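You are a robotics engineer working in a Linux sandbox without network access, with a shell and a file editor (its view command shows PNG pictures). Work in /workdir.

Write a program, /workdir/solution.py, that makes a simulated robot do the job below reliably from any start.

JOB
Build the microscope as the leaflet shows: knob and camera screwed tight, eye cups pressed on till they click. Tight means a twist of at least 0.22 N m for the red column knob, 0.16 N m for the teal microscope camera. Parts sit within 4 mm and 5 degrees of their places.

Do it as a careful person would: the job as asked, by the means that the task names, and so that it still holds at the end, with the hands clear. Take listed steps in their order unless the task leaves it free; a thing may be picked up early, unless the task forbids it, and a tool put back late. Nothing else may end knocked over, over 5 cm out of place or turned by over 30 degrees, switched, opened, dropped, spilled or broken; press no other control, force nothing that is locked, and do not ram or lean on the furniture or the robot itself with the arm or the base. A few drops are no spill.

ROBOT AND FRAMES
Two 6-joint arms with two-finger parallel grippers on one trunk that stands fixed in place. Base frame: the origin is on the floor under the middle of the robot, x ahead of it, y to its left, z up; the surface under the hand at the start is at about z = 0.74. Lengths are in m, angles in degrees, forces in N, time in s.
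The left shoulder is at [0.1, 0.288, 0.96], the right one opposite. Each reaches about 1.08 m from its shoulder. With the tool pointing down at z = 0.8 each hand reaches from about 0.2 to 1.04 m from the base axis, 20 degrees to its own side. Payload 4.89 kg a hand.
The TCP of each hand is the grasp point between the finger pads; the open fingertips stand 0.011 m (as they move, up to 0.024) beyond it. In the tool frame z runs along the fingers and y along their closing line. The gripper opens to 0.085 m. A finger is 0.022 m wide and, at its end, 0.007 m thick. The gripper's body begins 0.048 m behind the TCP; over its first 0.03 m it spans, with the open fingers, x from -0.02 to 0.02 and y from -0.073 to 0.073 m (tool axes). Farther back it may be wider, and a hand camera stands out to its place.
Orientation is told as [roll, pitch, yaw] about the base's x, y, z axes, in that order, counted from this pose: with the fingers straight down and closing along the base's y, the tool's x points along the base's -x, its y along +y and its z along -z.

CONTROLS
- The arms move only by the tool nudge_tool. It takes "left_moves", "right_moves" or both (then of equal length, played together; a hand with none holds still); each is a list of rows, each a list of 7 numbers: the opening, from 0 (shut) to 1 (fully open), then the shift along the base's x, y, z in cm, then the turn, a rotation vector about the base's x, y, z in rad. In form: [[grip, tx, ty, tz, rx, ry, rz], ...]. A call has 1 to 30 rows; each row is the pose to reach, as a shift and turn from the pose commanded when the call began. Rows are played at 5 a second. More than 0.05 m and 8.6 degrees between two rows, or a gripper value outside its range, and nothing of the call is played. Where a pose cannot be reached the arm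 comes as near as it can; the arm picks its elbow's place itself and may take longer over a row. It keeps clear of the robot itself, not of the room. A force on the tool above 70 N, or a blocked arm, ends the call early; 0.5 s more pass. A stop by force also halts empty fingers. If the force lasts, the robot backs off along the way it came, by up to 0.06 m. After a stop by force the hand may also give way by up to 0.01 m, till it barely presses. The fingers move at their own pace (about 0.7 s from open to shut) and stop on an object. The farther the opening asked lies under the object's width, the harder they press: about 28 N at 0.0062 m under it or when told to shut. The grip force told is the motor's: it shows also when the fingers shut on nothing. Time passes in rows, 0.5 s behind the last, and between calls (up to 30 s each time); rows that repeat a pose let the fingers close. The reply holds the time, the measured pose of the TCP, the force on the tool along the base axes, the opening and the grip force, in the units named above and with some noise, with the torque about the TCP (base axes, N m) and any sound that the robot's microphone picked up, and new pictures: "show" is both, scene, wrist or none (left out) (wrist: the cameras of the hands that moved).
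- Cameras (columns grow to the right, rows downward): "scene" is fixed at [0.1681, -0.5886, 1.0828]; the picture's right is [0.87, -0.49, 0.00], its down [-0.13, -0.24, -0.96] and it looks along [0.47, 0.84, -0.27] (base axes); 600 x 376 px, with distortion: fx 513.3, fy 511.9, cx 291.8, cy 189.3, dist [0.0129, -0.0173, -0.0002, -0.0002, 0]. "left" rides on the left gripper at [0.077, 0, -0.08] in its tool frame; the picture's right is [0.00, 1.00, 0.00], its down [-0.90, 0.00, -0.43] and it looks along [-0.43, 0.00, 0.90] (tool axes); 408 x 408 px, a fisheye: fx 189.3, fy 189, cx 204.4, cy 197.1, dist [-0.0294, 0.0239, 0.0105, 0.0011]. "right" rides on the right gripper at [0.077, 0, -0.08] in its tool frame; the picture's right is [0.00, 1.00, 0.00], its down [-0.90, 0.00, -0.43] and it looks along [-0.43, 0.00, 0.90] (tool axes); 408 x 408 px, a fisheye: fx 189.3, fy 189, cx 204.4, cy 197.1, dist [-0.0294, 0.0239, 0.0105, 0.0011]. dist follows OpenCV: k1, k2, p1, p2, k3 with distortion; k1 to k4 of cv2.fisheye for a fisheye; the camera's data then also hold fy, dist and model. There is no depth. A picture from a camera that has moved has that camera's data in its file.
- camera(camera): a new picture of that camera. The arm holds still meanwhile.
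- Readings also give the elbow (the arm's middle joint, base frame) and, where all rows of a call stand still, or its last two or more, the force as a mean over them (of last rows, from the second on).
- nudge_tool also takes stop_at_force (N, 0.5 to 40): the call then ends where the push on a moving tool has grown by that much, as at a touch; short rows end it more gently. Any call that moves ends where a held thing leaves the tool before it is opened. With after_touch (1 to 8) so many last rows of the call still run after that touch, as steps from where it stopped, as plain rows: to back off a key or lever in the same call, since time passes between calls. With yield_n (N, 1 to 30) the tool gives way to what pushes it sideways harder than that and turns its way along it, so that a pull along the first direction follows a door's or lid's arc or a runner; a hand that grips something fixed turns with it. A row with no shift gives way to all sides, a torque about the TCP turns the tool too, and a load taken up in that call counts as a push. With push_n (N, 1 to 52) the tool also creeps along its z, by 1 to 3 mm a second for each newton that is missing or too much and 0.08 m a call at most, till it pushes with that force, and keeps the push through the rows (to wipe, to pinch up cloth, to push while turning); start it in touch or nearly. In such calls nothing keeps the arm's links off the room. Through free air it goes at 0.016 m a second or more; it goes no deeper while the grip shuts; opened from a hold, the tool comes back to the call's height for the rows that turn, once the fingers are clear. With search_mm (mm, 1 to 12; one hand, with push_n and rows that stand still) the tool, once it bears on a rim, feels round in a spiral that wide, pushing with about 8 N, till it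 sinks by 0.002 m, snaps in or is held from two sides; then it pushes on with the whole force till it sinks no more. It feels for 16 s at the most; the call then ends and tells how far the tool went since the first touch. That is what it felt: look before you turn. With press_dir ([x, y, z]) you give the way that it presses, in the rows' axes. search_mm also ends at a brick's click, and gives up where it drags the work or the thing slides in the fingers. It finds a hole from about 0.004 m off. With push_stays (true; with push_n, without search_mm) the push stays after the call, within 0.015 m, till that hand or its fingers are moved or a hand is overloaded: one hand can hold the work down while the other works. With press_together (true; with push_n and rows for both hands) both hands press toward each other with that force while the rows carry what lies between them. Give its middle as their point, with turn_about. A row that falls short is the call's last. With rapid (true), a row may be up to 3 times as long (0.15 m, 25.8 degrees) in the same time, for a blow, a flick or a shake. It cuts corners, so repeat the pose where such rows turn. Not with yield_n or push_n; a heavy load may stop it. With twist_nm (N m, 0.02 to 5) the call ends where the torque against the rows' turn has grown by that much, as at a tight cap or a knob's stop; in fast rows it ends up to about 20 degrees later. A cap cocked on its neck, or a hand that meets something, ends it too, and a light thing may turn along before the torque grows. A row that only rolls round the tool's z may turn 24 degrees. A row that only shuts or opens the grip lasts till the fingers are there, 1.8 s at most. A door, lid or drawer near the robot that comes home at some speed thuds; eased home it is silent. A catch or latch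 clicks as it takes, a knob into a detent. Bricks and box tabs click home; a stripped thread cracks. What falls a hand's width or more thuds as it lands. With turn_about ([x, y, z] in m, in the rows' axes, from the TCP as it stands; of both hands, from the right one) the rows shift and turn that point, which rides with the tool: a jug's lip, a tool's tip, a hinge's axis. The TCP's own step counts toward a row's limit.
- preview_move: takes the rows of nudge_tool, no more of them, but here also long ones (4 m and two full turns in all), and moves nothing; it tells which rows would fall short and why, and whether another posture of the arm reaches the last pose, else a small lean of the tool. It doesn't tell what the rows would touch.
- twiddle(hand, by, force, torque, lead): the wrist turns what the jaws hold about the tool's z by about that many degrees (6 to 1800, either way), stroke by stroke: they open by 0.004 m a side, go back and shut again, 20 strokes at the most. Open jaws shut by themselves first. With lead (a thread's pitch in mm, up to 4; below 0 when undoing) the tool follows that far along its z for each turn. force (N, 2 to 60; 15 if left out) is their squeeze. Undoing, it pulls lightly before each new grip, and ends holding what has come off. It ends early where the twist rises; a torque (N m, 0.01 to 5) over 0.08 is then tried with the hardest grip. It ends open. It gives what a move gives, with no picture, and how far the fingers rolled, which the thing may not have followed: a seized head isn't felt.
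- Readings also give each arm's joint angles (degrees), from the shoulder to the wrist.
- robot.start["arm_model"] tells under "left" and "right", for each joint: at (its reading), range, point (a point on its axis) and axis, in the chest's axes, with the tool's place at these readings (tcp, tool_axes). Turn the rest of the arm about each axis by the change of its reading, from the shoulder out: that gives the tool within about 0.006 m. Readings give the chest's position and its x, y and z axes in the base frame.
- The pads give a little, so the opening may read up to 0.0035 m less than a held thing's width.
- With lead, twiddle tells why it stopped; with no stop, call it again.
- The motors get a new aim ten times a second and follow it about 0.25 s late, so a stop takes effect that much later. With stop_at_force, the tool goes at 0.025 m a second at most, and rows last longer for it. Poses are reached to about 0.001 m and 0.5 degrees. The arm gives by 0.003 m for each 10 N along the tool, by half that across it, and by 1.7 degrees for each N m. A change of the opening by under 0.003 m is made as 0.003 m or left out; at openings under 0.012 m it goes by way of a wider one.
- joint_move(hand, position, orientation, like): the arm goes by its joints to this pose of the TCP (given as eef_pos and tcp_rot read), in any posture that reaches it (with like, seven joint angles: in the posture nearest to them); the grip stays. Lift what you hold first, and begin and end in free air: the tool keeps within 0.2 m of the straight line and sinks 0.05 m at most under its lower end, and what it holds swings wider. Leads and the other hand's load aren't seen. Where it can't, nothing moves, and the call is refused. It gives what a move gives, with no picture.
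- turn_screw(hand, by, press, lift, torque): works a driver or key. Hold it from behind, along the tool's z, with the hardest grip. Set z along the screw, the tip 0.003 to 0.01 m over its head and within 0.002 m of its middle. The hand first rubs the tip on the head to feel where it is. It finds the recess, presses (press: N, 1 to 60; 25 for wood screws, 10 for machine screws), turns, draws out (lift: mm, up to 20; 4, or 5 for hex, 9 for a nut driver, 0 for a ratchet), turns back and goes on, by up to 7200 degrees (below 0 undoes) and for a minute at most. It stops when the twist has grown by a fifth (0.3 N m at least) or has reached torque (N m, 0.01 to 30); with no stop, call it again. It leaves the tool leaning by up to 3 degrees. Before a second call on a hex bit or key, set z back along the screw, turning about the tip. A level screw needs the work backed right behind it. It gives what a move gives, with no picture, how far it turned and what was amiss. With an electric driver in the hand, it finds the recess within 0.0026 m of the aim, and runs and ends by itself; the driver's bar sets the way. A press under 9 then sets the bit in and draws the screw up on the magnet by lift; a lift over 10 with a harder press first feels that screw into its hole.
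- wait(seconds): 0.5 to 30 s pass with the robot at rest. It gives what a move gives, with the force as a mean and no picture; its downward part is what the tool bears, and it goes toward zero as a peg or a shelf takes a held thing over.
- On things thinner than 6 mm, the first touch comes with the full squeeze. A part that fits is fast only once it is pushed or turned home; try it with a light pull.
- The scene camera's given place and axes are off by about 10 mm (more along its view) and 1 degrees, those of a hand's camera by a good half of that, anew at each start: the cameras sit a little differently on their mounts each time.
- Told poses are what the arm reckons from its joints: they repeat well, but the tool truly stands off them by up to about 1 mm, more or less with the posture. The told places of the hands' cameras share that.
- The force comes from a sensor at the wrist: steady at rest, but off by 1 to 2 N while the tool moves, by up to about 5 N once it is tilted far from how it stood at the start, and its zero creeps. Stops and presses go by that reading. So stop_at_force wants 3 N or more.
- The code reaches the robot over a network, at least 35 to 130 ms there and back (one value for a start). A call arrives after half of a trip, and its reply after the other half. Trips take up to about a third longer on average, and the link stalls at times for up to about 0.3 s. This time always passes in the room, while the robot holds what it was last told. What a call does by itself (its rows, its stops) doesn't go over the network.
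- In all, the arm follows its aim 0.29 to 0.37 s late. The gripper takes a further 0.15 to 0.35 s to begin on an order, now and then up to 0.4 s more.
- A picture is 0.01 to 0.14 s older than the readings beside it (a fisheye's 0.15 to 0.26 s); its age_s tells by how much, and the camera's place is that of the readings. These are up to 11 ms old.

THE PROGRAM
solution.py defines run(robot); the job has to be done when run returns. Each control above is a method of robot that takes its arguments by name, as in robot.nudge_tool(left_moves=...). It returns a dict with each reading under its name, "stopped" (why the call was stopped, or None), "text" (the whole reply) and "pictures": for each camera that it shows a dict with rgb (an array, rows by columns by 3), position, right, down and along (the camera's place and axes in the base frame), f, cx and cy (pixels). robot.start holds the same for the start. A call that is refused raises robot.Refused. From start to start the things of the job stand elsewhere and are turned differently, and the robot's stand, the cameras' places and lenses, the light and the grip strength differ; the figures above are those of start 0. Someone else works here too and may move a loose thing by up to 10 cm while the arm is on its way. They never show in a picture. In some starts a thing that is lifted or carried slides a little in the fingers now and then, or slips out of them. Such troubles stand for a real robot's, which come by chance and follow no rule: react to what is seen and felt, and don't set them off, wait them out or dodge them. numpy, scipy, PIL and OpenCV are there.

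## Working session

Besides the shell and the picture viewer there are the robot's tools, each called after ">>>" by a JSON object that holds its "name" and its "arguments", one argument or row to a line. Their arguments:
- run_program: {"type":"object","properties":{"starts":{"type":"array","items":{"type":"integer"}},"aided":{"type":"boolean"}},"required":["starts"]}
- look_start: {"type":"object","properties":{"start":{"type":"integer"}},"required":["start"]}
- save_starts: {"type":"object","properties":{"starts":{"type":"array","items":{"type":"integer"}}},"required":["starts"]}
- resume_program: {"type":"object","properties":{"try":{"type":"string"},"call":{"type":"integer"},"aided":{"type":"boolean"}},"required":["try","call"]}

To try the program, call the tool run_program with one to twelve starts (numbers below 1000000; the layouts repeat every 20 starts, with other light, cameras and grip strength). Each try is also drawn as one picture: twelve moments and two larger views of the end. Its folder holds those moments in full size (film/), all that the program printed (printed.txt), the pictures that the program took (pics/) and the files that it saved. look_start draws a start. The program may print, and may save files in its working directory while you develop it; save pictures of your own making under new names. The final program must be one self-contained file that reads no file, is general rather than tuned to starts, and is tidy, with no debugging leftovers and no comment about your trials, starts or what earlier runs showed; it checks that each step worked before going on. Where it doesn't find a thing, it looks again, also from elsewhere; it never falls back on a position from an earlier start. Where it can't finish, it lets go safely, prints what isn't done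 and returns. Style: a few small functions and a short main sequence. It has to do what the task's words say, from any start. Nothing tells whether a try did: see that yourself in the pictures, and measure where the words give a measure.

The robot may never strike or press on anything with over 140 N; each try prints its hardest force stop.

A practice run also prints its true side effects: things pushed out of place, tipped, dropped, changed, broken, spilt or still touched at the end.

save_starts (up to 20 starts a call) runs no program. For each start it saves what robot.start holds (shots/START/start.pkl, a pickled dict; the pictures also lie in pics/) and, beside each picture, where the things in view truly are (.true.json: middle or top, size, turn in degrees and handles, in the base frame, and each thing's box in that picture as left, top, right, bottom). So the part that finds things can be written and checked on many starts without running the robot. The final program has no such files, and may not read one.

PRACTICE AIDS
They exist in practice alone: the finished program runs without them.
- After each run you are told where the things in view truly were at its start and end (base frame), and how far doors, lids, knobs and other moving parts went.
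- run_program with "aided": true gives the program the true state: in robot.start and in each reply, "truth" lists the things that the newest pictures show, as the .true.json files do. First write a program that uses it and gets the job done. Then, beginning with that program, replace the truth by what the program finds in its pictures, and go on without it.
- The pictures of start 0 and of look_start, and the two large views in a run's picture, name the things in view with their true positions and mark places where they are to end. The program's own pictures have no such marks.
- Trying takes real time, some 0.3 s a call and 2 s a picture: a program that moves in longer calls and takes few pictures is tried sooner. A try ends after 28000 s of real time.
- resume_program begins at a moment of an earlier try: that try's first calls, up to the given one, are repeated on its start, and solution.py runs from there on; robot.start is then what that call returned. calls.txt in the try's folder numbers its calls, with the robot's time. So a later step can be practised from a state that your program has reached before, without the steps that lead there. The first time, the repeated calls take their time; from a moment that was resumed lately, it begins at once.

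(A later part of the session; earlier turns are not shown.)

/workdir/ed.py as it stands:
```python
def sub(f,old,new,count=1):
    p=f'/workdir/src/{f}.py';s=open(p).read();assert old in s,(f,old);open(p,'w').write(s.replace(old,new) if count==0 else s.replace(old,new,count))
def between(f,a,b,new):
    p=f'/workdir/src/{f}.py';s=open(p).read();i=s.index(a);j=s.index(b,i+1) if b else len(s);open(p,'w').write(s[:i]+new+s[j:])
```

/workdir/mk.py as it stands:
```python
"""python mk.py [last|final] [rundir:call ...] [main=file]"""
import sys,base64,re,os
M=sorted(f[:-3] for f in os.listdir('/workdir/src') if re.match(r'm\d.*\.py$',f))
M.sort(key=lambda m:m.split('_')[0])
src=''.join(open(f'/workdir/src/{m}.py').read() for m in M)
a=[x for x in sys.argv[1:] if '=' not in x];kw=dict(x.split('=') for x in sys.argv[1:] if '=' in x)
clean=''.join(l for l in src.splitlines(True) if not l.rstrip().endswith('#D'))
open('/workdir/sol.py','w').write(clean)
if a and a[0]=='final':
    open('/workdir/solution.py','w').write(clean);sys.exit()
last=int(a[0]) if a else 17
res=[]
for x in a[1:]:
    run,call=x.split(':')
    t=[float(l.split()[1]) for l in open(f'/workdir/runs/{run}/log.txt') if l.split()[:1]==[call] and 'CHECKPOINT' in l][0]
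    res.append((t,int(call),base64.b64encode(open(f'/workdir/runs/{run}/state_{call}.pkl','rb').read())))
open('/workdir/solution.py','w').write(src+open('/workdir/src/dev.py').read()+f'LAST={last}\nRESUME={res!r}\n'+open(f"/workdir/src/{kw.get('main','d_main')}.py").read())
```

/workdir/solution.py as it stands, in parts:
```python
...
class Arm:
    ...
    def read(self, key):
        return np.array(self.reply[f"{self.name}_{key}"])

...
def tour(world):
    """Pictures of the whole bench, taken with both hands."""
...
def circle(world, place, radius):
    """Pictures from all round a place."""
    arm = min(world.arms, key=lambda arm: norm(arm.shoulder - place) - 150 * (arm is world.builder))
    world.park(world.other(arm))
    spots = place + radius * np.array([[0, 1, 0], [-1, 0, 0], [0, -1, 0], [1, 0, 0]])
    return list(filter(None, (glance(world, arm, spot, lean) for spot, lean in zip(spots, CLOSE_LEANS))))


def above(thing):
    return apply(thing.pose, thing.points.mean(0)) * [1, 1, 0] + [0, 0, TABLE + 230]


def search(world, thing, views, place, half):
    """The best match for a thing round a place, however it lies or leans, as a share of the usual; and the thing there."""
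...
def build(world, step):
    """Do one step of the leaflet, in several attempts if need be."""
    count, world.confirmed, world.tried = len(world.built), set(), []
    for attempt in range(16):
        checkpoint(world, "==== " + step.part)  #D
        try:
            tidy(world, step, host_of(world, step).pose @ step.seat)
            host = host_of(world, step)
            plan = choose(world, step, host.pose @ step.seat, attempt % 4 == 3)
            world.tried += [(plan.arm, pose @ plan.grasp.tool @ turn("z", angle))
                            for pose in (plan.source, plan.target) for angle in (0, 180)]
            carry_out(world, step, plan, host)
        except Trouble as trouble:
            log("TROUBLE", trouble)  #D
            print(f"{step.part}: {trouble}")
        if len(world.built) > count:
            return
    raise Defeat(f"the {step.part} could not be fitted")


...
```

```bash
cd /workdir && cat src/m2c_find.py src/m3_arm.py
```

```text
# ---------------------------------------------------------------- finding things by their colours

# The mean and spread of log green, log red/green and log blue/green, all counted from the bench mat's.
COLOURS = {"mat": ((0, 0, 0), (0.6, 0.08, 0.08)), "black": ((-1.2, 0.28, 0.1), (0.5, 0.25, 0.25)),
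           "white": ((0.7, 0.4, 0.14), (0.45, 0.1, 0.1)), "grey": ((-0.2, 0.37, 0.22), (0.4, 0.1, 0.08)),
           "blue": ((-0.5, -0.12, 0.62), (0.7, 0.15, 0.18)), "teal": ((0, -0.08, 0.35), (0.5, 0.14, 0.12)),
           "beige": ((0.1, 0.54, -0.3), (0.5, 0.13, 0.13)), "red": ((-0.5, 1.2, 0.1), (0.6, 0.35, 0.2)),
           "glass": ((-0.6, 0.37, 0.5), (0.7, 0.12, 0.22)), "metal": ((0, 0.38, 0.18), (0.9, 0.13, 0.2)),
           "slate": ((0, 0.3, 0.3), (0.5, 0.07, 0.07))}
CELL = 3.0


def greenish(view):
    red, green, blue = view.smooth.transpose(2, 0, 1)
    return (green > 1.25 * red) & (green > 1.05 * blue) & (green > 25) & view.open_area


def likeness(view, grounds):
    """How well each pixel matches each colour and the ground, from 0 to 255; a last channel marks the pixels that count."""
    logs = np.log(view.smooth) @ np.float32([[0, 1, 0], [1, -1, -1], [0, 0, 1]])
    logs -= np.median(logs[greenish(view)], 0)
    maps = {name: np.exp(-0.5 * (((logs - np.float32(mean)) / np.float32(width)) ** 2).sum(2))
            for name, (mean, width) in COLOURS.items()}
    ground = np.max([maps[name] for name in grounds], 0) ** 3
    return np.uint8(255.4 * np.dstack([*maps.values(), ground, view.open_area]) * view.open_area[..., None])


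def grid(xs, ys, z):
    return np.stack(np.meshgrid(xs, ys, [z], indexing="ij"), -1)[:, :, 0]


def find_bench(views):
    """The bench top's frame: at its front left corner, with x into the depth and y to the left."""
    cells = grid(np.arange(-300, 1700, 4.0), np.arange(-1700, 1200, 4.0), TABLE)
    votes, looks = np.zeros((2, *cells.shape[:2]))
    for view in views:
        pixels, weight = view.project(cells), norm(cells - view.pose[:3, 3], axis=2) ** -4
        votes += weight * sample(greenish(view).astype(np.float32), pixels)
        looks += weight * sample(view.open_area.astype(np.float32), pixels)
    mat = cv2.morphologyEx((votes > 0.5 * looks).astype(np.uint8), cv2.MORPH_OPEN, np.ones((5, 5)))
    _, labels, sizes, _ = cv2.connectedComponentsWithStats(cv2.dilate(mat, np.ones((11, 11))))
    points = cells[(labels == 1 + sizes[1:, 4].argmax()) & (mat > 0)][:, :2]
    _, (depth, length), angle = cv2.minAreaRect(points.astype(np.float32))
    frame = turn("z", (angle + 90 * (depth > length) + 90) % 180 - 90)
    local = points @ frame[:2, :2]
    return frame @ shift(local[:, 0].min(), local[:, 1].max(), TABLE)


# A level surface that parts may lie on: its frame, two corners, and the colours that show round a part there.
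Floor = namedtuple("Floor", "pose low high colours")


def mat_of(bench):
    return Floor(bench, np.array([0, -1000]), np.array([620, 0]), ["mat"])


def tops_of(thing):
    """The level faces of a thing that are big enough to bear a part."""
    tops = [prism for prism in thing.shape if min(prism.outline[2:4]) > 21.9 and slant(thing.pose) < 3]
    return [Floor(thing.pose @ shift(*top.outline[:2], top.top), -np.add(top.outline[2:4], 5), np.add(top.outline[2:4], 5),
                  ["mat", top.colour]) for top in tops]


class Chart:
    """What some views say about the colours at each height over a patch of a floor."""

    def __init__(self, views, floor, place, half):
        self.views, self.floor, self.maps = views, floor, [likeness(view, floor.colours) for view in views]
        middle = apply(inv(floor.pose), place)[:2]
        low, high = (middle - half).clip(floor.low - 45, floor.high - 50), (middle + half).clip(floor.low + 50, floor.high + 45)
        self.cells = grid(np.arange(low[0], high[0], CELL), np.arange(low[1], high[1], CELL), 0)
        self.inside = ((self.cells[..., :2] > floor.low) & (self.cells[..., :2] < floor.high)).all(2)
        self.places, self.layers = apply(floor.pose, self.cells), {}
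        self.weights = [np.float32((400 / norm(self.places - view.pose[:3, 3], axis=2)) ** 3) for view in views]

    def layer(self, z):
        """For each colour, for "solid" and for the "ground" behind: the log of its chance at this height, in 80ths."""
        if z not in self.layers:
            total = sum(weight[..., None] * sample(maps, view.project(self.places + [0, 0, z]))
                        for view, maps, weight in zip(self.views, self.maps, self.weights))
            *colours, ground = np.moveaxis(total[..., :-1] / (total[..., -1:] + 5), 2, 0)
            ground = np.where(self.inside, np.cbrt(ground), 0.5)
            chances = dict(zip(COLOURS, colours), ground=ground, solid=1 - ground)
            self.layers[z] = {name: np.pad(np.uint8(80 * np.log(1 + 20 * chance)), 100) for name, chance in chances.items()}
        return self.layers[z]

    def match(self, probes, yaw):
        """How well the probes match at each place, from 0 to 1."""
        (rows, columns), score = self.cells.shape[:2], 0
        for colour, points in probes.items():
            steps, total = np.rint(apply(turn("z", yaw), points) / CELL).astype(int) + 100, np.zeros((rows, columns), np.uint16)
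            for (i, j, _), z in zip(steps, np.rint(points[:, 2] / 4)):
                total += self.layer(4 * z)[colour][i:i + rows, j:j + columns]
            score += total / np.float32(80 * len(points))
        return np.exp(score / len(probes)) / 20

    def guesses(self, probes, others=(), period=360):
        """Likely poses of a thing that stands on the floor beside the others, with their scores, best first."""
        yaws = np.arange(0, period, min(15, 600 / norm(probes["ground"][:, :2], axis=1).max()))
        scores = np.array([self.match(probes, yaw) for yaw in yaws]) * self.inside
        for other in others:
            near = norm(self.places - other.pose[:3, 3], axis=2) < other.radius + 10
            filled = [prism._replace(holes=()) for prism in other.shape]
            scores[:, near] *= distance(filled, apply(inv(other.pose), self.places[near] + [0, 0, 12])) > 10
        while True:
            k, i, j = np.unravel_index(scores.argmax(), scores.shape)
            yield scores[k, i, j], self.floor.pose @ shift(*self.cells[i, j]) @ turn("z", yaws[k])
            alike = np.abs((yaws - yaws[k] + period / 2) % period - period / 2) <= 45
            scores[alike[:, None, None] & (norm(self.cells - self.cells[i, j], axis=2) < 25)] = 0

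    def find(self, name, others, rest=SAME, leaning=False):
        """How well the colours and edges of a part that lies in this way match at best, and its pose there."""
        thing, results = Thing(name, SAME), []
        starts = leanings(thing, rest, 15) if leaning else [rest]
        spreads = ANYHOW if leaning else FLAT if rest is SAME else (10, 10, 1, 4, 4, 10)
        guesses = self.guesses(probes_of(name, rest), others, period_of(name, rest))
        for score, place in itertools.islice(guesses, 2 if leaning else 6):
            if results and score < 0.85 * results[0][2]:
                break
            views = sorted(self.views, key=lambda view: norm(view.pose[:3, 3] - place[:3, 3]))[:7]
            match = refit(thing, views, others, [place @ start for start in starts], spreads, (4, 2.5, 1.5))
            results.append((score * match.share * match.count / (match.count + 8) / (1 + 0.2 * leaning), thing.pose, score))
        return max(results, key=lambda result: result[0])[:2]


def turnover(name):
    """The move that turns a part of one prism upside down where it stands."""
    return shift(z=SHAPES[name][0].top) @ turn("x", 180)


def turn_by_hole(view, thing):
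    """The knob's faces differ by its threaded hole alone: turn its pose over if a view shows the other face."""
    x, y, z = apply(inv(thing.pose), view.pose[:3, 3])
    if thing.name != "knob" or abs(z) < 0.7 * np.hypot(x, y) or norm([x, y, z]) > 380:
        return False
    pixels = view.project(apply(thing.pose, grid(np.arange(-9, 10), np.arange(-9, 10), 16.5 * (z > 0))))
    reds, in_view = sample(view.smooth, pixels)[..., 0], sample(view.open_area.astype(np.float32), pixels).min() > 0
    log("hole", z, np.percentile(reds, 3) / np.median(reds), in_view)  #D
    wrong = in_view and (np.percentile(reds, 3) < 0.7 * np.median(reds)) == (z > 0)
    if wrong:
        thing.pose = thing.pose @ turnover(thing.name)
    return wrong


FOLDS = {"heat pad": 2, "board holder": 2, "jaw": 2, "zoom body": 2, "long spacer": 4, "short spacer": 4, "camera": 4,
         "knob": 24, "eyepiece": 24, "eye cup": 24, "adapter": 24}


def period_of(name, rest):
    """The turn on the bench after which a part looks the same again."""
    return 360 // FOLDS.get(name, 1) if abs(rest[2, 2]) > 0.99 else 360


def twins(name, pose):
    """The poses in which a part looks just as in this one."""
    return [pose @ turn("z", yaw) for yaw in range(0, 360, period_of(name, SAME))]


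@functools.cache
def rests(name):
    """The ways in which a part can lie on the bench, the upright one first."""
    points = rim_points(SHAPES[name], 2)
    cloud = np.random.default_rng(0).uniform(points.min(0), points.max(0), (20000, 3))
    middle = cloud[distance(SHAPES[name], cloud) < 0].mean(0)
    rocks = np.array([(turn("z", yaw) @ turn("x", 10))[:3, 2] for yaw in range(0, 360, 30)])
    found, same = [SAME], [turn("x", 180)] * (len(SHAPES[name]) == 1)
    for face in sorted(ConvexHull(points - middle).equations.round(3).tolist(), key=lambda face: -face[3]):
        rest = motion(np.r_[0, 0, 0, Rotation.align_vectors([0, 0, -1], face[:3])[0].as_rotvec(degrees=True)])
        steady = (apply(rest, points - middle) @ rocks.T).min(0).max() < face[3] + 0.04
        if steady and all(twin[2, :3] @ rest[2, :3] < 0.96 for known in found + same for twin in twins(name, known)):
            found.append(shift(z=-face[3]) @ rest @ shift(*-middle))
    return found


def leanings(thing, rest, angle):
    """Some ways for a thing that lies in this way to be propped up by about that angle."""
    middle = shift(z=apply(rest, thing.points)[:, 2].max() / 2)
    draws = np.random.default_rng(0).normal([0, 0, 6, 0, 0, 0], [5, 5, 2, angle, angle, 5], (30, 6))
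    return [middle @ motion(draw) @ inv(middle) @ rest for draw in draws]


def probes_of(name, rest):
    """Points on a lying part's upper faces by colour, points in it, and points round it through which the ground shows."""
    rng, faces, solid = np.random.default_rng(0), {}, []

    def gap(points):
        return distance(SHAPES[name], apply(inv(rest), points))

    for prism in (prism for prism in SHAPES[name] if min(prism.outline[2:4]) > 4.5):
        x, y, a, b, _ = prism.outline
        inner = rng.uniform([x - a, y - b, prism.bottom], [x + a, y + b, prism.top], (600, 3))
        inner = inner[distance([prism._replace(bottom=-999, top=999, at=SAME)], inner) < -1]
        ring = rim(prism.outline, 0.5)[0]
        skin = [at_height(inner[:, :2], prism.top), at_height(inner[:, :2], prism.bottom)]
        if prism.top > prism.bottom + 4:
            skin.append(np.c_[ring, rng.uniform(prism.bottom + 1, prism.top - 1, len(ring))])
        skin = apply(rest @ prism.at, rng.permutation(np.vstack(skin)))
        top = skin[(gap(skin + [0, 0, 0.5]) > 0.4) & (gap(skin + [0, 0, 9]) > 4)][:30]
        if len(top) and prism.at is SAME:
            faces.setdefault(prism.colour, []).append(top)
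        solid.append(top if prism.colour in ("metal", "glass") else apply(rest @ prism.at, inner[:30]))
    corners = apply(rest, rim_points(SHAPES[name], 8))
    low, high = corners.min(0) - 12, corners.max(0) + 12
    points = rng.uniform([low[0], low[1], -20], [high[0], high[1], min(high[2], 70)], (8000, 3)).clip([-999, -999, 0])
    beneath = np.min([gap(points * [1, 1, 0] + [0, 0, z]) for z in (1, 20, 35, 50)], 0)
    faces.update(solid=solid, ground=[points[(np.abs(gap(points) - 10) < 4) & (beneath > 6 - 0.3 * points[:, 2])]])
    return {colour: rng.permutation(np.vstack(found))[:90 if colour == "ground" else 45] for colour, found in faces.items()}


def front_probes(name):
    """Probes for a big thing whose far side is out of sight: its rim, and the mat before it."""
    prism = SHAPES[name][0]
    ring, normals = rim(prism.outline, 12)
    return {prism.colour: at_height(ring - 5 * normals, prism.top)[ring[:, 1] < 90],
            "ground": at_height(ring + 7 * normals, 0)[ring[:, 1] < -55]}


# ---------------------------------------------------------------- the arms

LOST = "left the tool"

# Points round the lid of a wrist motor.
CAP = at_height(rim(disc(72), 19)[0], 39)


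def tip_length(opening):
    """How far the fingertips stand beyond the TCP."""
    return np.sqrt(57.5 ** 2 - (opening / 2 - 5.5) ** 2) - 33


def balls(start, end, radius, count):
    return np.append(start, radius) + np.arange(count)[:, None] / max(1, count - 1) * np.append(np.subtract(end, start), 0)


@functools.lru_cache(200)
def hand_balls(opening):
    """Balls (x, y, z, radius) that fill the gripper and its camera, in the tool frame."""
    y, tip = opening / 2, tip_length(opening)
    half = [balls((-8, y + 3.5, tip - 3.5), (8, y + 3.5, tip - 3.5), 3.5, 4),
            balls((20, 0, -95), (20, 8, -95), 15, 1), balls((0, 22, -90), (0, 22, -115), 20, 2)]
    for x in (-1, 1):
        half += [balls((5 * x, y + 7, tip - 12), (5 * x, y + 7, tip - 40), 7, 5),
                 balls((9 * x, y + 24, tip - 45), (9 * x, 58, -75), 11, 4),
                 balls((9 * x, y + 9, tip - 46), (9 * x, 14, -70), 9, 4),
                 balls((9 * x, 8, -59), (9 * x, 44, -84), 11, 3)]
    half += [balls((-44, 8, -94), (-44, 8, -108), 13, 2)]
    middle = [balls((45, 0, -102), (85, 0, -98), 20, 4), balls((0, 0, -120), (0, 0, -150), 39, 2)]
    return np.vstack(half + [np.vstack(half) * [1, -1, 1, 1]] + middle)


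def hand_at(pose, opening):
    hand = hand_balls(opening)
    return np.column_stack([apply(pose, hand[:, :3]), hand[:, 3]])


class Arm:
    """One arm with its camera. Its posture is (azimuth, reach, height, pitch, swing, roll)."""

    def __init__(self, robot, name):
        self.robot, self.name, self.reply = robot, name, robot.start
        self.side = 1 if name == "left" else -1
        self.shoulder = np.array([60.0, 420 * self.side, 960])
        self.mount, self.opening, self.snaps = np.zeros(6), 85.0, 0
        self.load = self.hold = self.grasp = self.source = self.berth = None

    def read(self, key):
        return np.array(self.reply[f"{self.name}_{key}"])

    @property
    def pose(self):
        pose = shift(*1000 * self.read("eef_pos"))
        pose[:3, :3] = Rotation.from_euler("xyz", self.read("tcp_rot"), degrees=True).as_matrix()
        return pose @ DOWN

    @property
    def width(self):
        return 1000 * self.read("gripper_width")

    def posture(self, pose):
        x, y, z = pose[:3, 3] - 242 * pose[:3, 2] - self.shoulder
        ahead = np.sqrt(max(x * x + y * y - 134 ** 2, 1))
        azimuth = np.degrees(np.arctan2(y, x) + self.side * np.arctan2(134, ahead))
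        m = turn("z", -azimuth) @ pose @ DOWN
        pitch, swing, roll = np.arctan2(m[0, 2], m[2, 2]), -np.arcsin(m[1, 2]), np.arctan2(m[1, 0], m[1, 1])
        return np.r_[azimuth, ahead - 100 * np.cos(pitch), z + 100 * np.sin(pitch), np.degrees([pitch, swing, roll])]

    def links(self, posture):
        """The poses of the shoulder, the wrist's first joint, its middle and the tool."""
        azimuth, reach, height, pitch, swing, roll = posture
        shoulder = shift(*self.shoulder) @ turn("z", azimuth)
        wrist = shoulder @ shift(reach, 0, height) @ turn("y", pitch)
        middle = wrist @ shift(100, -134 * self.side) @ turn("x", swing)
        return shoulder, wrist, middle, middle @ turn("z", roll) @ DOWN @ shift(z=242)

    def pose_of(self, posture):
        return self.links(posture)[-1]

    @staticmethod
    def reaches(posture):
        _, reach, height, pitch, swing, roll = posture
        return (190 < np.hypot(reach, height) < 808 and reach > 110 and -95 < pitch < 50
                and abs(swing) < 65 and abs(roll) < 168)

    def arm_balls(self, posture):
        shoulder, wrist, middle, _ = self.links(posture)
        span = np.hypot(*posture[1:3])
        rise = np.arctan2(posture[2], posture[1]) + np.arccos(min(1, (425 ** 2 + span ** 2 - 392 ** 2) / (850 * span)))
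        elbow, inward = 425 * np.array([np.cos(rise), 0, np.sin(rise)]), np.array([0, -self.side, 0])
        forearm_end = elbow + 1.04 * ([posture[1], 0, posture[2]] - elbow)
        return np.vstack([balls(*apply(shoulder, np.array([138 * inward, elbow + 138 * inward])), 66, 8),
                          balls(*apply(shoulder, np.array([elbow, forearm_end])), 54, 11),
                          balls(*apply(wrist, np.outer([-5, 134], inward)), 54, 6),
                          balls(*apply(middle, np.array([[-114, 0, 0], [-50, 0, 0]])), 52, 3),
                          balls(*apply(middle, np.array([[0, 0, 26], [0, 0, -60]])), 49, 4),
                          at_height(apply(wrist @ turn("x", -90 * self.side), CAP), 20)])

    def body(self, pose, opening):
        """Balls that fill the arm and its hand at a pose."""
        return np.vstack([self.arm_balls(self.posture(pose)), hand_at(pose, opening)])

    def look(self):
        return View(self, self.robot.camera(camera=self.name)["pictures"][self.name])

    def has_load(self):
        """Whether the fingers' opening and a picture both show the load in the hand."""
        if self.width < self.grasp.width - 5:
            return False
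        load = Thing(self.load.name, self.pose @ self.hold)
        log("has load", locate(Thing(load.name, load.pose), [self.look()], [], (2, 1, 3, 0, 0, 0), (4, 2.5, 1.5), self.pose))  #D
        return locate(load, [self.look()], [], (2, 1, 3, 0, 0, 0), (4, 2.5, 1.5), self.pose).share > 0.35

    def send(self, steps, **options):
        """Play shifts and turns from the present pose; tell why the arm stopped, if it did."""
        rows = [[self.opening / 85, *(step[:3] / 10), *np.radians(step[3:])] for step in steps]
        self.reply = self.robot.nudge_tool(**{f"{self.name}_moves": np.array(rows).tolist()}, **options)
        self.snaps += "snap" in self.reply["text"]
        if self.reply["stopped"] and not options: log("STOPPED", heard(self), self.width)  #D
        if "thud" in self.reply["text"] or "crack" in self.reply["text"] or "leant" in self.reply["text"]: log("HEARD", heard(self), self.posture(self.pose))  #D
        if self.load and (self.width < 2 or LOST in self.reply["text"]) and not self.has_load():
            part, self.load = self.load, None
            part.pose, part.missing = self.pose @ self.hold, True
            part.pose[2, 3] = TABLE
            raise Trouble(f"the {part.name} slipped out of the hand")
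        return self.reply["stopped"]

    def play(self, poses, **options):
        """Go through poses that lie a row apart, till something stops the arm. A light grip may seem lost, and hold."""
        while poses:
            stopped = self.send([difference(self.pose, pose) for pose in poses[:30]], **options)
            if stopped and LOST not in self.reply["text"]:
                return stopped
            ways = [norm(difference(self.pose, pose) * [1, 1, 1, 6, 6, 6]) for pose in poses[:30]]
            poses = poses[np.argmin(ways) if stopped else 30:]
        return None

    def sweep(self, postures):
        """Poses a row apart along a line through postures."""
        poses = [self.pose_of(postures[0])]
        for start, end in zip(postures, postures[1:]):
            fine = [self.pose_of(posture) for posture in np.linspace(start, end, 7)]
            steps = np.array([difference(a, b) for a, b in zip(fine, fine[1:])])
            count = int(6 * max(norm(steps[:, :3], axis=1).max() / 42, norm(steps[:, 3:], axis=1).max() / 7.5)) + 1
            poses += [self.pose_of(posture) for posture in np.linspace(start, end, count + 1)[1:]]
        return poses[1:]
```

```bash
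cd /workdir && cat src/m4_world.py src/m5_plan.py
```

```text
# ---------------------------------------------------------------- the room, and ways through it

def box(low, high):
    low, high = np.array(low, float), np.array(high, float)
    return [Prism(rect(*(high - low)[:2], 0, *(high + low)[:2] / 2), low[2], high[2], "")]


class World:
    """The arms, the room and the things that have been found."""

    def __init__(self, robot):
        self.robot, self.arms = robot, [Arm(robot, "left"), Arm(robot, "right")]
        self.views = [View(arm, robot.start["pictures"][arm.name]) for arm in self.arms]
        self.things, self.built, self.confirmed, self.tried = [], [], set(), []
        self.place_room(30)

    def place_room(self, doubt):
        """The bench stands in a corner; the side wall in front of it carries a cabinet."""
        self.bench = find_bench(self.views)
        walls = (box((-1500, -doubt, -900), (900, 300, 1500)) + box((700 - doubt, -1800, -900), (900, 0, 1500))
                 + box((-900, -175 - doubt, 290), (-335, 0, 630)))
        self.room = [Thing("bench", self.bench, box((0, -1500, -60), (700, 0, 0))), Thing("walls", self.bench, walls),
                     Thing("stand", SAME, box((-60, -530, 700), (165, 530, 800)))]
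        for arm in self.arms:
            folded = [arm.pose_of([azimuth * arm.side, 270, 440, 0, 0, 0]) for azimuth in range(30, -70, -10)]
            arm.berth = max(folded, key=lambda pose: min(25, *self.clearance(arm, [pose])))

    def other(self, arm):
        return self.arms[arm is self.arms[0]]

    def named(self, name):
        return [thing for thing in self.things if thing.name == name]

    def gap(self, balls, ignore=(), least=30.0):
        """The least distance between some balls and the things round them, up to a limit."""
        middle = balls[:, :3].mean(0)
        span = (norm(balls[:, :3] - middle, axis=1) + balls[:, 3]).max()
        for thing in self.room + self.things:
            if thing in ignore or norm(middle - thing.pose[:3, 3]) > span + thing.radius + least:
                continue
            near = balls[norm(balls[:, :3] - thing.pose[:3, 3], axis=1) < thing.radius + balls[:, 3] + least]
            if len(near):
                least = min(least, (distance(thing.shape, apply(inv(thing.pose), near[:, :3])) - near[:, 3]).min())
        return least

    def clearance(self, arm, poses):
        """How close the arm's links, and its hand with the load, come to anything at these poses."""
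        bodies = [arm.body(pose, max(arm.width, arm.opening)) for pose in poses]
        if arm.load:
            bodies += [at_height(apply(pose @ arm.hold, arm.load.points[::2]), 1) for pose in poses]
        bodies = np.vstack(bodies)
        return np.array([self.gap(bodies[which], [arm.load]) for which in (bodies[:, 3] > 45, bodies[:, 3] <= 45)])

    def crowding(self, arm, poses, their_pose):
        """The least distance from the other arm at these poses."""
        mine, theirs = np.vstack([arm.body(pose, 85) for pose in poses]), self.other(arm).body(their_pose, 85)
        theirs, mine = theirs[theirs[:, 3] > 10], mine[mine[:, 3] > 10]
        return (norm(mine[:, None, :3] - theirs[:, :3], axis=2) - mine[:, None, 3] - theirs[:, 3]).min()

    def route(self, arm, goal):
        """Poses that lead clear of everything to the goal, or None."""
        ends = arm.posture(arm.pose), arm.posture(goal)
        margins, best = self.clearance(arm, [arm.pose, goal]) - 1, (0, None)
        for vias in detours(arm, ends) if arm.reaches(ends[1]) else ():
            poses = arm.sweep([ends[0], *vias, ends[1]])
            gaps = self.clearance(arm, poses)
            spare = (gaps - margins.clip(None, 4)).min()
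            roomy = (gaps > margins.clip(None, [20, 15])).all()
            if (roomy or spare > best[0]) and self.crowding(arm, poses[::-2], self.other(arm).pose) > 30:
                best = spare + 1, poses
                if roomy:
                    break
        return best[1]

    def go(self, arm, goal):
        poses = self.route(arm, goal)
        if not poses:
            self.park(self.other(arm))
            poses = self.route(arm, goal)
        if not poses:
            raise Trouble(f"the {arm.name} arm has no free way")
        stopped = arm.play(poses + [goal] * 2)
        if stopped or norm(difference(arm.pose, goal)) > 8:
            raise Trouble(f"the {arm.name} arm did not get there ({stopped})")

    def park(self, arm):
        """Fold an arm up, as far to its own side as the room allows."""
        if norm(difference(arm.pose, arm.berth)) > 10:
            arm.play(self.route(arm, arm.berth))

    def inspect(self, view):
        """Mark the loose things that a picture does not show where they were."""
        for thing in set(self.things[2:]) - {*self.built, *self.confirmed, view.arm.load}:
            if norm(thing.pose[:3, 3] - view.pose[:3, 3]) < 420 and in_sight(view, thing, self.things) > 0.5:
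                trial = Thing(thing.name, thing.pose)
                share = locate(trial, [view], set(self.things) - {thing}, (2, 2, 0, 0, 0, 3), (3, 1.5)).share
                if share < 0.27 and not thing.missing: log("MISSING", thing.name, share); snap(self, view, "missing")  #D
                thing.missing |= share < 0.27


def raised(arm, posture, z, reach):
    """The posture with the tool at least that high and the arm stretched no farther than that."""
    height = min(posture[2] + max(0, z - arm.pose_of(posture)[2, 3]), 620)
    return np.r_[posture[0], min(posture[1], reach, np.sqrt(795 ** 2 - height ** 2)), height, posture[3:]]


def detours(arm, ends):
    """Postures to pass through between two others: above the two at first, then anywhere round about."""
    for reach, z in itertools.product((800, 550, 380), (900, 970, 1040, 1110, 1180)):
        yield [raised(arm, end, z, reach) for end in ends]
    yield []
    rng = np.random.default_rng(0)
    for z in np.linspace(880, 1150, 50):
        vias = [raised(arm, end + rng.uniform(0, 0.5) * (other - end) + rng.normal(0, [8, 70, 0, 0, 0, 0]), z, 800)
                for end, other in (ends, ends[::-1])]
        if all(map(arm.reaches, vias)):
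            yield vias


# ---------------------------------------------------------------- looking round

LEANS = [(0, -22, 0), (65, 8, -12), (140, 0, 15), (35, 20, 0), (-50, -8, 18), (-120, 10, -15)]
CLOSE_LEANS = [(0, -10, 0), (90, 0, 10), (160, 0, 0), (-90, 0, -10)]
SEARCH_ORDER = ["base", "heat pad", "focus arm", "ring light", "zoom body", "head", "board holder", "knob", "camera",
                "jaw", "jaw", "long spacer", "eyepiece", "eyepiece", "short spacer", "adapter", "eye cup", "eye cup"]


def glance(world, arm, spot, lean):
    """A picture from about that spot, with the hand leant by (roll, pitch, swing); None if there is no way."""
    azimuth = arm.posture(shift(*spot) @ DOWN)[0]
    attitude = turn("z", azimuth) @ turn("y", lean[1]) @ turn("x", lean[2]) @ turn("z", lean[0]) @ DOWN
    middle = apply(world.bench, np.array([100, -520, 0]))
    pulls = [(middle - spot) * [1, 1, 0], (arm.shoulder - spot) * [1, 1, 0]]
    shifts = [a * pulls[0] + b * pulls[1] for a in np.linspace(0, 1, 11) for b in np.linspace(0, 0.4, 11)]
    for goal in (shift(*(spot + pull)) @ attitude for pull in sorted(shifts, key=norm)):
        if arm.reaches(arm.posture(goal)) and world.clearance(arm, [goal]).min() > 18:
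            with contextlib.suppress(Trouble):
                world.go(arm, goal)
                return arm.look()
            break
    return None


def tour(world):
    """Pictures of the whole bench, taken with both hands."""
    spots, views = apply(world.bench, np.c_[[130, 340] * 6, np.linspace(-150, -850, 12), [260] * 12]), []
    for arm, share in zip(world.arms[::-1], (spots[6:], spots[5::-1])):
        world.park(world.other(arm))
        views += filter(None, (glance(world, arm, spot, lean) for spot, lean in zip(share, LEANS)))
    return views


def circle(world, place, radius):
    """Pictures from all round a place."""
    arm = min(world.arms, key=lambda arm: norm(arm.shoulder - place) - 150 * (arm is world.builder))
    world.park(world.other(arm))
    spots = place + radius * np.array([[0, 1, 0], [-1, 0, 0], [0, -1, 0], [1, 0, 0]])
    return list(filter(None, (glance(world, arm, spot, lean) for spot, lean in zip(spots, CLOSE_LEANS))))


def above(thing):
    return apply(thing.pose, thing.points.mean(0)) * [1, 1, 0] + [0, 0, TABLE + 230]


def search(world, thing, views, place, half):
    """The best match for a thing round a place, however it lies or leans, as a share of the usual; and the thing there."""
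    built = world.built if thing in world.built else []
    others = [other for other in world.things if other not in (thing, *built) and not other.missing]
    near = [other for other in others[2:] if norm((other.pose[:3, 3] - place)[:2]) < half + other.radius]
    results, tops = [], sorted(itertools.chain(*map(tops_of, near)), key=lambda floor: floor.pose[2, 3])
    for chart in (Chart(views, floor, place, half + thing.radius) for floor in [mat_of(world.bench), *tops]):
        results += [(*chart.find(thing.name, others, rest), chart, rest) for rest in ([SAME] if built else rests(thing.name))]
        results.sort(key=lambda result: -result[0])
        if built or results[0][0] > 0.7 * thing.usual:
            break
    else:
        results += [chart.find(thing.name, others, rest, True) for _, _, chart, rest in results[:2]]
    match, pose, *_ = max(results, key=lambda result: result[0])
    log("again", thing.name, thing.usual, np.array([r[0] for r in results]), pose[:3, 3], slant(pose), difference(thing.pose, pose)); [snap(world, v, "again") for v in views[-4:]]  #D
    return match / thing.usual / (0.6 if built else 1), Thing(thing.name, pose)


def find_again(world, thing):
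    """Look for a thing round its last place, farther round, and then all over the bench."""
    place, views = above(thing), []
    for radius, least in (0, 0.66), (120, 0.58), (250, 0.5), (900, 0.4):
        views += circle(world, place, radius) if radius < 900 else tour(world)
        match, found = search(world, thing, views, place, 130 + radius)
        if 0.4 < match < 0.9 and norm(above(found) - place) + radius > 70:
            views += circle(world, above(found), 0)
            match, found = search(world, thing, views, place, 130 + radius)
        if match > least:
            move = found.pose @ inv(thing.pose)
            for each in world.built if thing in world.built else [thing]:
                each.pose = move @ each.pose
            for view in views:
                turn_by_hole(view, thing)
                world.inspect(view)
            return True
    return False


def survey(world):
    """Look the bench over with both hands, calibrate their cameras and find all the things."""
    unknown = box((0, -1500, 0), (700, 0, 205)) + box((470, -1500, 0), (700, 0, 320))
    world.room.append(Thing("unknown", world.bench, unknown))
    world.views += tour(world)
    for arm in world.arms:
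        calibrate(arm, [view for view in world.views if view.arm is arm])
    world.place_room(0)
    chart = Chart(world.views, mat_of(world.bench), world.bench[:3, 3], 1100)
    for name in ("leaflet", "power supply"):
        world.things.append(Thing(name, next(chart.guesses(front_probes(name)))[1]))
    for name in SEARCH_ORDER:
        match, pose = chart.find(name, world.things)
        log("found", name, match, pose)  #D
        thing = Thing(name, pose)
        thing.missing, thing.usual = match < 0.24, max(match, thing.usual)
        world.things.append(thing)
    world.built = world.named("base")
    world.builder = min(world.arms, key=lambda arm: norm(arm.shoulder - world.built[0].pose[:3, 3]))
    world.views += circle(world, apply(world.built[0].pose, np.array([0, -20, 250])), 0)
    match = adjust(world.builder, world.views, world.things[2:], world.things[2:])
    log("adjust", match.share, world.builder.mount)  #D
    adjust(world.other(world.builder), world.views, [], world.things[2:])


# ---------------------------------------------------------------- choosing grasps

TILTS = (0, 10, -10, 20, -20, 30, -30, 40, -40, 50, -50)
BACK, ROUGH, LIFT = 85, 10, shift(z=40)

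# Where the pads go (x, y and their lowest z), the turns of the closing line from the part's y, the width, a handicap,
# the hand's tilts, and how much wider it opens. A rough grip only serves to move a part on the bench.
Grip = namedtuple("Grip", "x y low yaws width cost tilts ajar", defaults=(0, TILTS, 12))
GRIPS = {
    "heat pad": [Grip(x, 0, 1.5, [0], 50, abs(x) / 20) for x in (0, -20, 20)],
    "board holder": [Grip(0, 0, 2, [0], 50), Grip(0, 0, 4, [90], 39.3, 4, ajar=6)],
    "jaw": [Grip(0, 0, 14, [90], 16), Grip(0, 0, 14.5, [0], 40, 0.5), Grip(0, 0, 2, [0], 40, ROUGH, ())],
    "long spacer": [Grip(0, 0, 20, [0], 36)],
    "short spacer": [Grip(0, 0, 5, [0], 36)],
    "ring light": [Grip(0, y, 1.5, [90, 270], 28.2, abs(y - 18) / 10) for y in (10, 18, 26)]
    + [Grip(0, 63, 8, [90, 270], 40, 3), Grip(0, 63, 11.5, [0, 180], 40, 4)],
    "focus arm": [Grip(0, 56, 26, [90, 270], 44), Grip(0, 26, 22, [90, 270], 72.6, 1),
                  Grip(0, 45, 24, [0, 180], 73.8, 4)],
    "knob": [Grip(0, 0, 3, [0], 33.6)],
    "zoom body": [Grip(0, 0, 50, [0], 56), Grip(0, 0, 44, [90], 69.5, 1)],
    "head": [Grip(0, 22, 7, [90, 270], 56), Grip(0, 23.3, 32, range(0, 360, 30), 30, 3),
             Grip(0, 7.2, 4, [0, 180], 64, ROUGH, ())],
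    "eyepiece": [Grip(0, 0, 23, [0], 30)],
    "eye cup": [Grip(0, 0, 4, [0], 33.8)],
    "adapter": [Grip(0, 0, 23, [0], 30.3)],
    "camera": [Grip(0, 0, 23, [0], 37.8)],
}
Grasp = namedtuple("Grasp", "cost tool tilt width ajar")
Hold = namedtuple("Hold", "cost arm grasp pose")
Plan = namedtuple("Plan", "cost arm grasp part source target ferry")
NO_PLAN = Plan(np.inf, *[None] * 6)


def cheapest(*options):
    return min(options, key=lambda option: option[0])


@functools.cache
def grasps(name, fallen):
    """The tool's poses in a part's frame. A fallen part may be taken from any side."""
    found = []
    for grip in GRIPS[name]:
        tip, ajar = tip_length(grip.width), min(85, grip.width + grip.ajar)
        for tilt, yaw in itertools.product(grip.tilts, grip.yaws):
            height = grip.low + 11 * abs(np.sin(np.radians(tilt))) + 6 * np.cos(np.radians(tilt))
            tool = shift(grip.x, grip.y, height) @ turn("z", yaw) @ turn("y", tilt) @ DOWN @ shift(z=6 - tip)
            found.append(Grasp(grip.cost + abs(tilt) / 10, tool, tilt, grip.width, ajar))
        for tilt, yaw, depth in itertools.product(range(-165, 181, 15) if fallen else (), grip.yaws, (7, 0)):
            tool = shift(grip.x, grip.y, grip.low + 6) @ turn("z", yaw) @ turn("y", tilt) @ DOWN @ shift(z=depth - tip)
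            found.append(Grasp(ROUGH + grip.cost % ROUGH + 2 * (depth == 0), tool, tilt, grip.width, ajar))
    if fallen and len(SHAPES[name]) == 1:
        found += [grasp._replace(cost=ROUGH + 1, tool=turnover(name) @ grasp.tool) for grasp in found if grasp.cost < ROUGH]
    hands = [np.vstack([hand_at(grasp.tool @ shift(z=-z), grasp.ajar) for z in (0, 15, 35, 60)]
                       + [hand_at(grasp.tool, grasp.width + 7)]) for grasp in found]
    return [grasp for grasp, hand in zip(found, hands) if (distance(SHAPES[name], hand[:, :3]) - hand[:, 3]).min() > 1.5]


def strain(arm, pose, grasp, lift):
    """How awkward it is to hold a part at a pose, lift it and draw back from it; infinite if out of reach."""
    tool = pose @ grasp.tool
    lean = 180 - slant(tool)
    postures = np.array([arm.posture(each) for each in (tool, lift @ tool, tool @ shift(z=-BACK))]) if lean < 82 else []
    if lean >= 82 or not all(map(arm.reaches, postures)):
        return np.inf
    stretch, roll = np.hypot(*postures[:, 1:3].T).max(), np.abs(postures[:, 5]).max()
    return max(0, stretch - 780) / 15 + (roll / 150) ** 2 + (grasp.cost >= ROUGH) * (lean / 40) ** 2


def tightness(world, arm, part, pose, grasp, lift):
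    """How tight it is for the hand to come, grip and lift there; infinite if it would touch something."""
    tool, back = pose @ grasp.tool, pose @ grasp.tool @ shift(z=-BACK)
    if world.gap(hand_at(tool, grasp.ajar), [part], 1) < 0.8:
        return np.inf
    balls = np.vstack([arm.body(tool @ shift(z=-z), grasp.ajar) for z in (0, 15, 35, 60, BACK)]
                      + [arm.body(shift(*k * lift[:3, 3]) @ tool, grasp.width) for k in np.linspace(0, 1, 4)])
    if world.gap(balls, [part], 1) < 0.8:
        return np.inf
    balls[balls[:, 3] < 8, :3] += 8 * lift[:3, 3] / norm(lift[:3, 3])
    if world.gap(balls, [part], 3) < 2.5 or world.crowding(arm, [lift @ tool, back], world.other(arm).berth) < 35:
        return np.inf
    balls[balls[:, 3] > 45, 3] += 6
    tries = sum(other is arm and norm(difference(tool, tried)) < 15 for other, tried in world.tried)
    return (10 - world.gap(balls, [part], 10)) ** 2 / 20 + 2 * tries * (tries - 1)


def stance(world, arm, part, pose, grasp, lift):
    """The cost and the pose of the turn of a symmetric part that suits the arm best."""
    best = np.inf, None
    for cost, twin in sorted(((strain(arm, twin, grasp, lift), twin) for twin in twins(part.name, pose)), key=lambda o: o[0]):
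        if cost < best[0] - 0.1:
            best = cheapest(best, (cost + askew(twin, grasp) + tightness(world, arm, part, twin, grasp, lift), twin))
    return best


def askew(pose, grasp):
    """A handicap for fingers that would not close level on a fallen part."""
    return (slant(pose) > 45) * 20 * (pose @ grasp.tool)[2, 1] ** 2


def holds(world, part, pose, lift):
    """The ways for either arm to hold a part at a pose, best first."""
    found = []
    for arm, grasp in itertools.product(world.arms, grasps(part.name, slant(pose) > 45)):
        cost, twin = stance(world, arm, part, pose, grasp, lift)
        found.append(Hold(cost + grasp.cost + 2 * (arm is not world.builder), arm, grasp, twin))
    return sorted((hold for hold in found if hold.cost < np.inf), key=lambda hold: hold.cost)


def best_at(world, part, options, pose, limit=np.inf):
    """The best of some holds that serves at a pose on the bench too: the cost of both, the hold and that pose."""
    best = limit, None, None
    for hold in options:
        if hold.cost < best[0]:
            cost, twin = stance(world, hold.arm, part, pose, hold.grasp, LIFT)
            best = cheapest(best, (hold.cost + cost, hold, twin))
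    return best


def free_spots(world, part, rest):
    """Poses on the bench with room round them for the part to lie that way, the roomiest first."""
    spots = []
    for x, y in itertools.product(range(70, 400, 30), range(-780, -100, 30)):
        for yaw in range(0, period_of(part.name, rest), 45):
            pose = world.bench @ shift(x, y) @ turn("z", yaw) @ rest
            points = apply(pose, part.points[::3])
            gap = world.gap(at_height(points, 0), [part, world.room[0]], 60)
            if gap > 18 and apply(inv(world.bench), points)[:, 0].min() > 25:
                spots.append((norm(pose[:3, 3] - part.pose[:3, 3]) / 100 - min(gap, 30) - gap / 15, pose))
    return [pose for _, pose in sorted(spots, key=lambda spot: spot[0])]


def plan_ferry(world, part, pickings, fittings, best):
    """A way to stand a part up on a spot from where it can be fitted, if that is better than the best plan so far."""
    for count, spot in enumerate(free_spots(world, part, SAME) if pickings else ()):
        if best.cost < pickings[0].cost + fittings[0].cost + 2 + count / 25:
            break
        onward = best_at(world, part, fittings, spot, best.cost - pickings[0].cost - 2)[0] + 2
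        cost, picking, target = best_at(world, part, pickings, spot, best.cost - onward) if onward < np.inf else [None] * 3
        if picking:
            best = Plan(cost + onward, picking.arm, picking.grasp, part, picking.pose, target, True)
    return best


def plan_turnover(world, part, pickings):
    """A way to lay a fallen part on its side, such that it can be stood up from there."""
    sides = [rest for rest in rests(part.name) if abs(rest[2, 2]) < 0.5]
    spots = [free_spots(world, part, rest)[:60] for rest in sides]
    for spot in itertools.chain(*zip(*spots)):
        cost, picking, target = best_at(world, part, pickings, spot)
        raisings = holds(world, part, spot, LIFT) if picking else []
        if any(best_at(world, part, raisings, shift(*spot[:2, 3], TABLE) @ turn("z", yaw))[1] for yaw in (0, 90, 180, 270)):
            return Plan(cost + 100, picking.arm, picking.grasp, part, picking.pose, target, True)
    return NO_PLAN


def plan_more_room(world, part, pickings):
    """A way to move a fallen part, as it lies, to where it can be taken in more ways."""
    lying, most, best = shift(*-part.pose[:3, 3]) @ part.pose, len(pickings), NO_PLAN
    for spot in free_spots(world, part, shift(z=-apply(lying, part.points)[:, 2].min()) @ lying)[:200:10]:
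        cost, picking, target = best_at(world, part, pickings, spot)
        if picking and (ways := len(holds(world, part, spot, LIFT))) > most:
            most, best = ways, Plan(cost + 200, picking.arm, picking.grasp, part, picking.pose, target, True)
    return best


def make_plan(world, part, seat, lift, upright):
    """The best way to bring a part to its seat, or else to a spot from where that can be done."""
    fittings = [hold for hold in holds(world, part, seat, shift(*lift * seat[:3, 2]))
                if hold.grasp.cost < ROUGH and not (upright and hold.grasp.tilt)]
    cost, fitting, source = best_at(world, part, fittings, part.pose)
    best = Plan(cost, fitting.arm, fitting.grasp, part, source, fitting.pose, False) if fitting else NO_PLAN
    if fittings and cost > fittings[0].cost + 3:
        pickings = holds(world, part, part.pose, LIFT)
        best = plan_ferry(world, part, pickings, fittings, best)
        for planner in plan_turnover, plan_more_room:
            if pickings and not best.arm and slant(part.pose) > 45:
                best = planner(world, part, pickings)
    return best


def plan_clearing(world, part, seat, lift, upright):
    """A way to move aside a neighbour that keeps the hand from a part."""
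    middle, loose = apply(part.pose, part.points.mean(0)), set(world.things[2:]) - {part, *world.built}
    for other in sorted(loose, key=lambda other: norm(other.pose[:3, 3] - middle))[:4]:
        pose, other.pose = other.pose, SAME
        helps = make_plan(world, part, seat, lift, upright).arm
        other.pose = pose
        pickings = holds(world, other, pose, LIFT) if helps else []
        for spot in free_spots(world, other, SAME) if pickings else ():
            cost, picking, target = best_at(world, other, pickings, spot) if norm(spot[:3, 3] - middle) > 200 else [None] * 3
            if picking:
                return Plan(cost, picking.arm, picking.grasp, other, picking.pose, target, True)
    return NO_PLAN


def burden(world, arm, part, pose, grasp):
    cost = strain(arm, pose, grasp, LIFT)
    return cost + tightness(world, arm, part, pose, grasp, LIFT) if cost < np.inf else cost


def hooks(world, part):
    """The ways for either arm to set a corner of its shut fingertips into a pin hole of a flat part, best first."""
    found, plate = [], part.shape[0]
    holes = [shift(x, y, plate.top) for x, y, radius, *_ in plate.holes if radius < 4]
    for arm, hole, yaw, tilt, a, b in itertools.product(world.arms, holes, range(0, 360, 6), (40, 45, 50), (1, -1), (1, -1)):
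        corner = turn("z", np.degrees(np.arctan2(-b, a))) @ shift(11 * a, 7 * b, -tip_length(0))
        grasp = Grasp(0, hole @ turn("z", yaw) @ turn("y", tilt) @ DOWN @ corner, tilt, 0, 0)
        found.append(Hold(burden(world, arm, part, part.pose, grasp), arm, grasp, part.pose))
    return sorted((hold for hold in found if hold.cost < np.inf), key=lambda hold: hold.cost)


def plan_hooking(world, part, *_):
    """A way to draw a flat part that no hand can grip nearer."""
    points, ways = apply(part.pose, part.points), []
    for length, angle in itertools.product((50, 75, 100), range(120, 250, 15)):
        way = length * turn("z", angle)[:3, 0]
        if min(world.gap(at_height(points + k * way, 0), [part, world.room[0]]) for k in (0.3, 0.6, 1)) > 12:
            ways.append(way)
    for way, hook in itertools.product(sorted(ways, key=lambda way: way[0]), hooks(world, part)[:30]):
        poses = [shift(*k * way - [0, 0, 3]) @ part.pose for k in np.linspace(1, 0, 6)]
        if all(burden(world, hook.arm, part, pose, hook.grasp) < hook.cost + 3 for pose in poses):
            return Plan(hook.cost, hook.arm, hook.grasp, part, part.pose, shift(*way) @ part.pose, True)
    return NO_PLAN
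```

```bash
cd /workdir && export OMP_NUM_THREADS=1 OPENBLAS_NUM_THREADS=1 && cp -r src /tmp/src_029 && python - <<'E'
from ed import *
sub('m4_world','''    place, views = above(thing), []
    for radius, least in (0, 0.66), (120, 0.58), (250, 0.5), (900, 0.4):
        views += circle(world, place, radius) if radius < 900 else tour(world)
        match, found = search(world, thing, views, place, 130 + radius)
        if 0.4 < match < 0.9 and norm(above(found) - place) + radius > 70:
            views += circle(world, above(found), 0)
            match, found = search(world, thing, views, place, 130 + radius)
        if match > least:
''','''    place, views, results = above(thing), [], []
    for radius, least in (0, 0.66), (120, 0.58), (250, 0.5), (900, 0.4):
        views += circle(world, place, radius) if radius < 900 else tour(world)
        match, found = search(world, thing, views, place, 130 + radius)
        if 0.4 < match < 0.9 and norm(above(found) - place) + radius > 70:
            views += circle(world, above(found), 0)
            match, found = search(world, thing, views, place, 130 + radius)
        results.append((match, found))
        match, found = max(results, key=lambda result: result[0])
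        if match > least:
''')
sub('m6_task','attempt % 4 == 3','attempt % 6 > 2')
E
python mk.py 15 027_start301:498 && python -c "import ast;ast.parse(open('solution.py').read())" && echo ok
```

```text
ok
```

>>> {"name": "resume_program", "arguments": {
  "try": "027_start301",
  "call": 498
}}

```text
start 301: the program ran to its end; ended at 1732 s after 125 calls; force stops 0; side effects: ms cup1 on the floor; picture: runs/030_start301/film.png
truly, at the start (base frame, m): microscope base middle [0.653, 0.303, 0.84], turned -85.0 degrees; white heat pad middle [0.76, 0.15, 0.744], turned -164.0 degrees; blue board holder middle [0.502, 0.549, 0.746], turned -159.0 degrees; beige jaw middle [0.469, 0.654, 0.752], turned -5.0 degrees; beige jaw middle [0.497, 0.394, 0.752], turned -90.0 degrees; long spacer middle [0.482, 0.331, 0.76], turned 155.0 degrees; ring light middle [0.652, 0.626, 0.754], turned 7.0 degrees; focus arm middle [0.695, 0.48, 0.765], turned -88.0 degrees; short spacer middle [0.49, -0.063, 0.751], turned 22.0 degrees; zoom body middle [0.629, 0.132, 0.782], turned -117.0 degrees; binocular head middle [0.704, 0.006, 0.77], turned -33.0 degrees; eyepiece middle [0.781, -0.113, 0.764], turned -41.0 degrees; eyepiece middle [0.669, -0.129, 0.764], turned -107.0 degrees; camera adapter middle [0.54, 0.164, 0.761], turned 47.0 degrees; red column knob middle [0.543, 0.061, 0.748], turned -75.0 degrees; rubber eye cup middle [0.589, -0.123, 0.747], turned -129.0 degrees
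truly, at the end (base frame, m): microscope base middle [0.653, 0.303, 0.84], turned -85.0 degrees; white heat pad middle [0.618, 0.3, 0.762], turned 95.0 degrees; blue board holder middle [0.618, 0.3, 0.772], turned 95.0 degrees; beige jaw middle [0.616, 0.328, 0.778], turned -85.0 degrees; beige jaw middle [0.621, 0.275, 0.783], turned -85.0 degrees; long spacer middle [0.728, 0.309, 0.808], turned 95.0 degrees; ring light middle [0.665, 0.304, 0.842], turned -85.0 degrees; focus arm middle [0.668, 0.304, 0.881], turned -85.0 degrees; short spacer middle [0.728, 0.309, 0.917], turned 95.0 degrees; zoom body middle [0.619, 0.3, 0.883], turned 95.0 degrees; binocular head middle [0.612, 0.299, 0.945], turned -84.0 degrees; eyepiece middle [0.586, 0.265, 0.972], turned -6.0 degrees; eyepiece middle [0.579, 0.327, 0.972], turned 173.0 degrees; camera adapter middle [0.54, 0.164, 0.761], turned 47.0 degrees; red column knob middle [0.728, 0.309, 0.936], turned -115.0 degrees; rubber eye cup middle [0.573, 0.264, 0.994], turned -111.0 degrees
eye cup: the eye cup did not click
eye cup: the eye cup slipped out of the hand
Traceback (most recent call last):
  File "solution.py", line 1727, in dev_run
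    body(_R, world)
    ~~~~^^^^^^^^^^^
  File "solution.py", line 1741, in body
    build(world, step)
    ~~~~~^^^^^^^^^^^^^
  File "solution.py", line 1627, in build
    plan = choose(world, step, host.pose @ step.seat, attempt % 6 > 2)
  File "solution.py", line 1585, in choose
    raise Defeat(f"the {step.part} is out of reach")
<run_path>.Defeat: the eye cup is out of reach

calls 623 cpu 257 MB 1012
```

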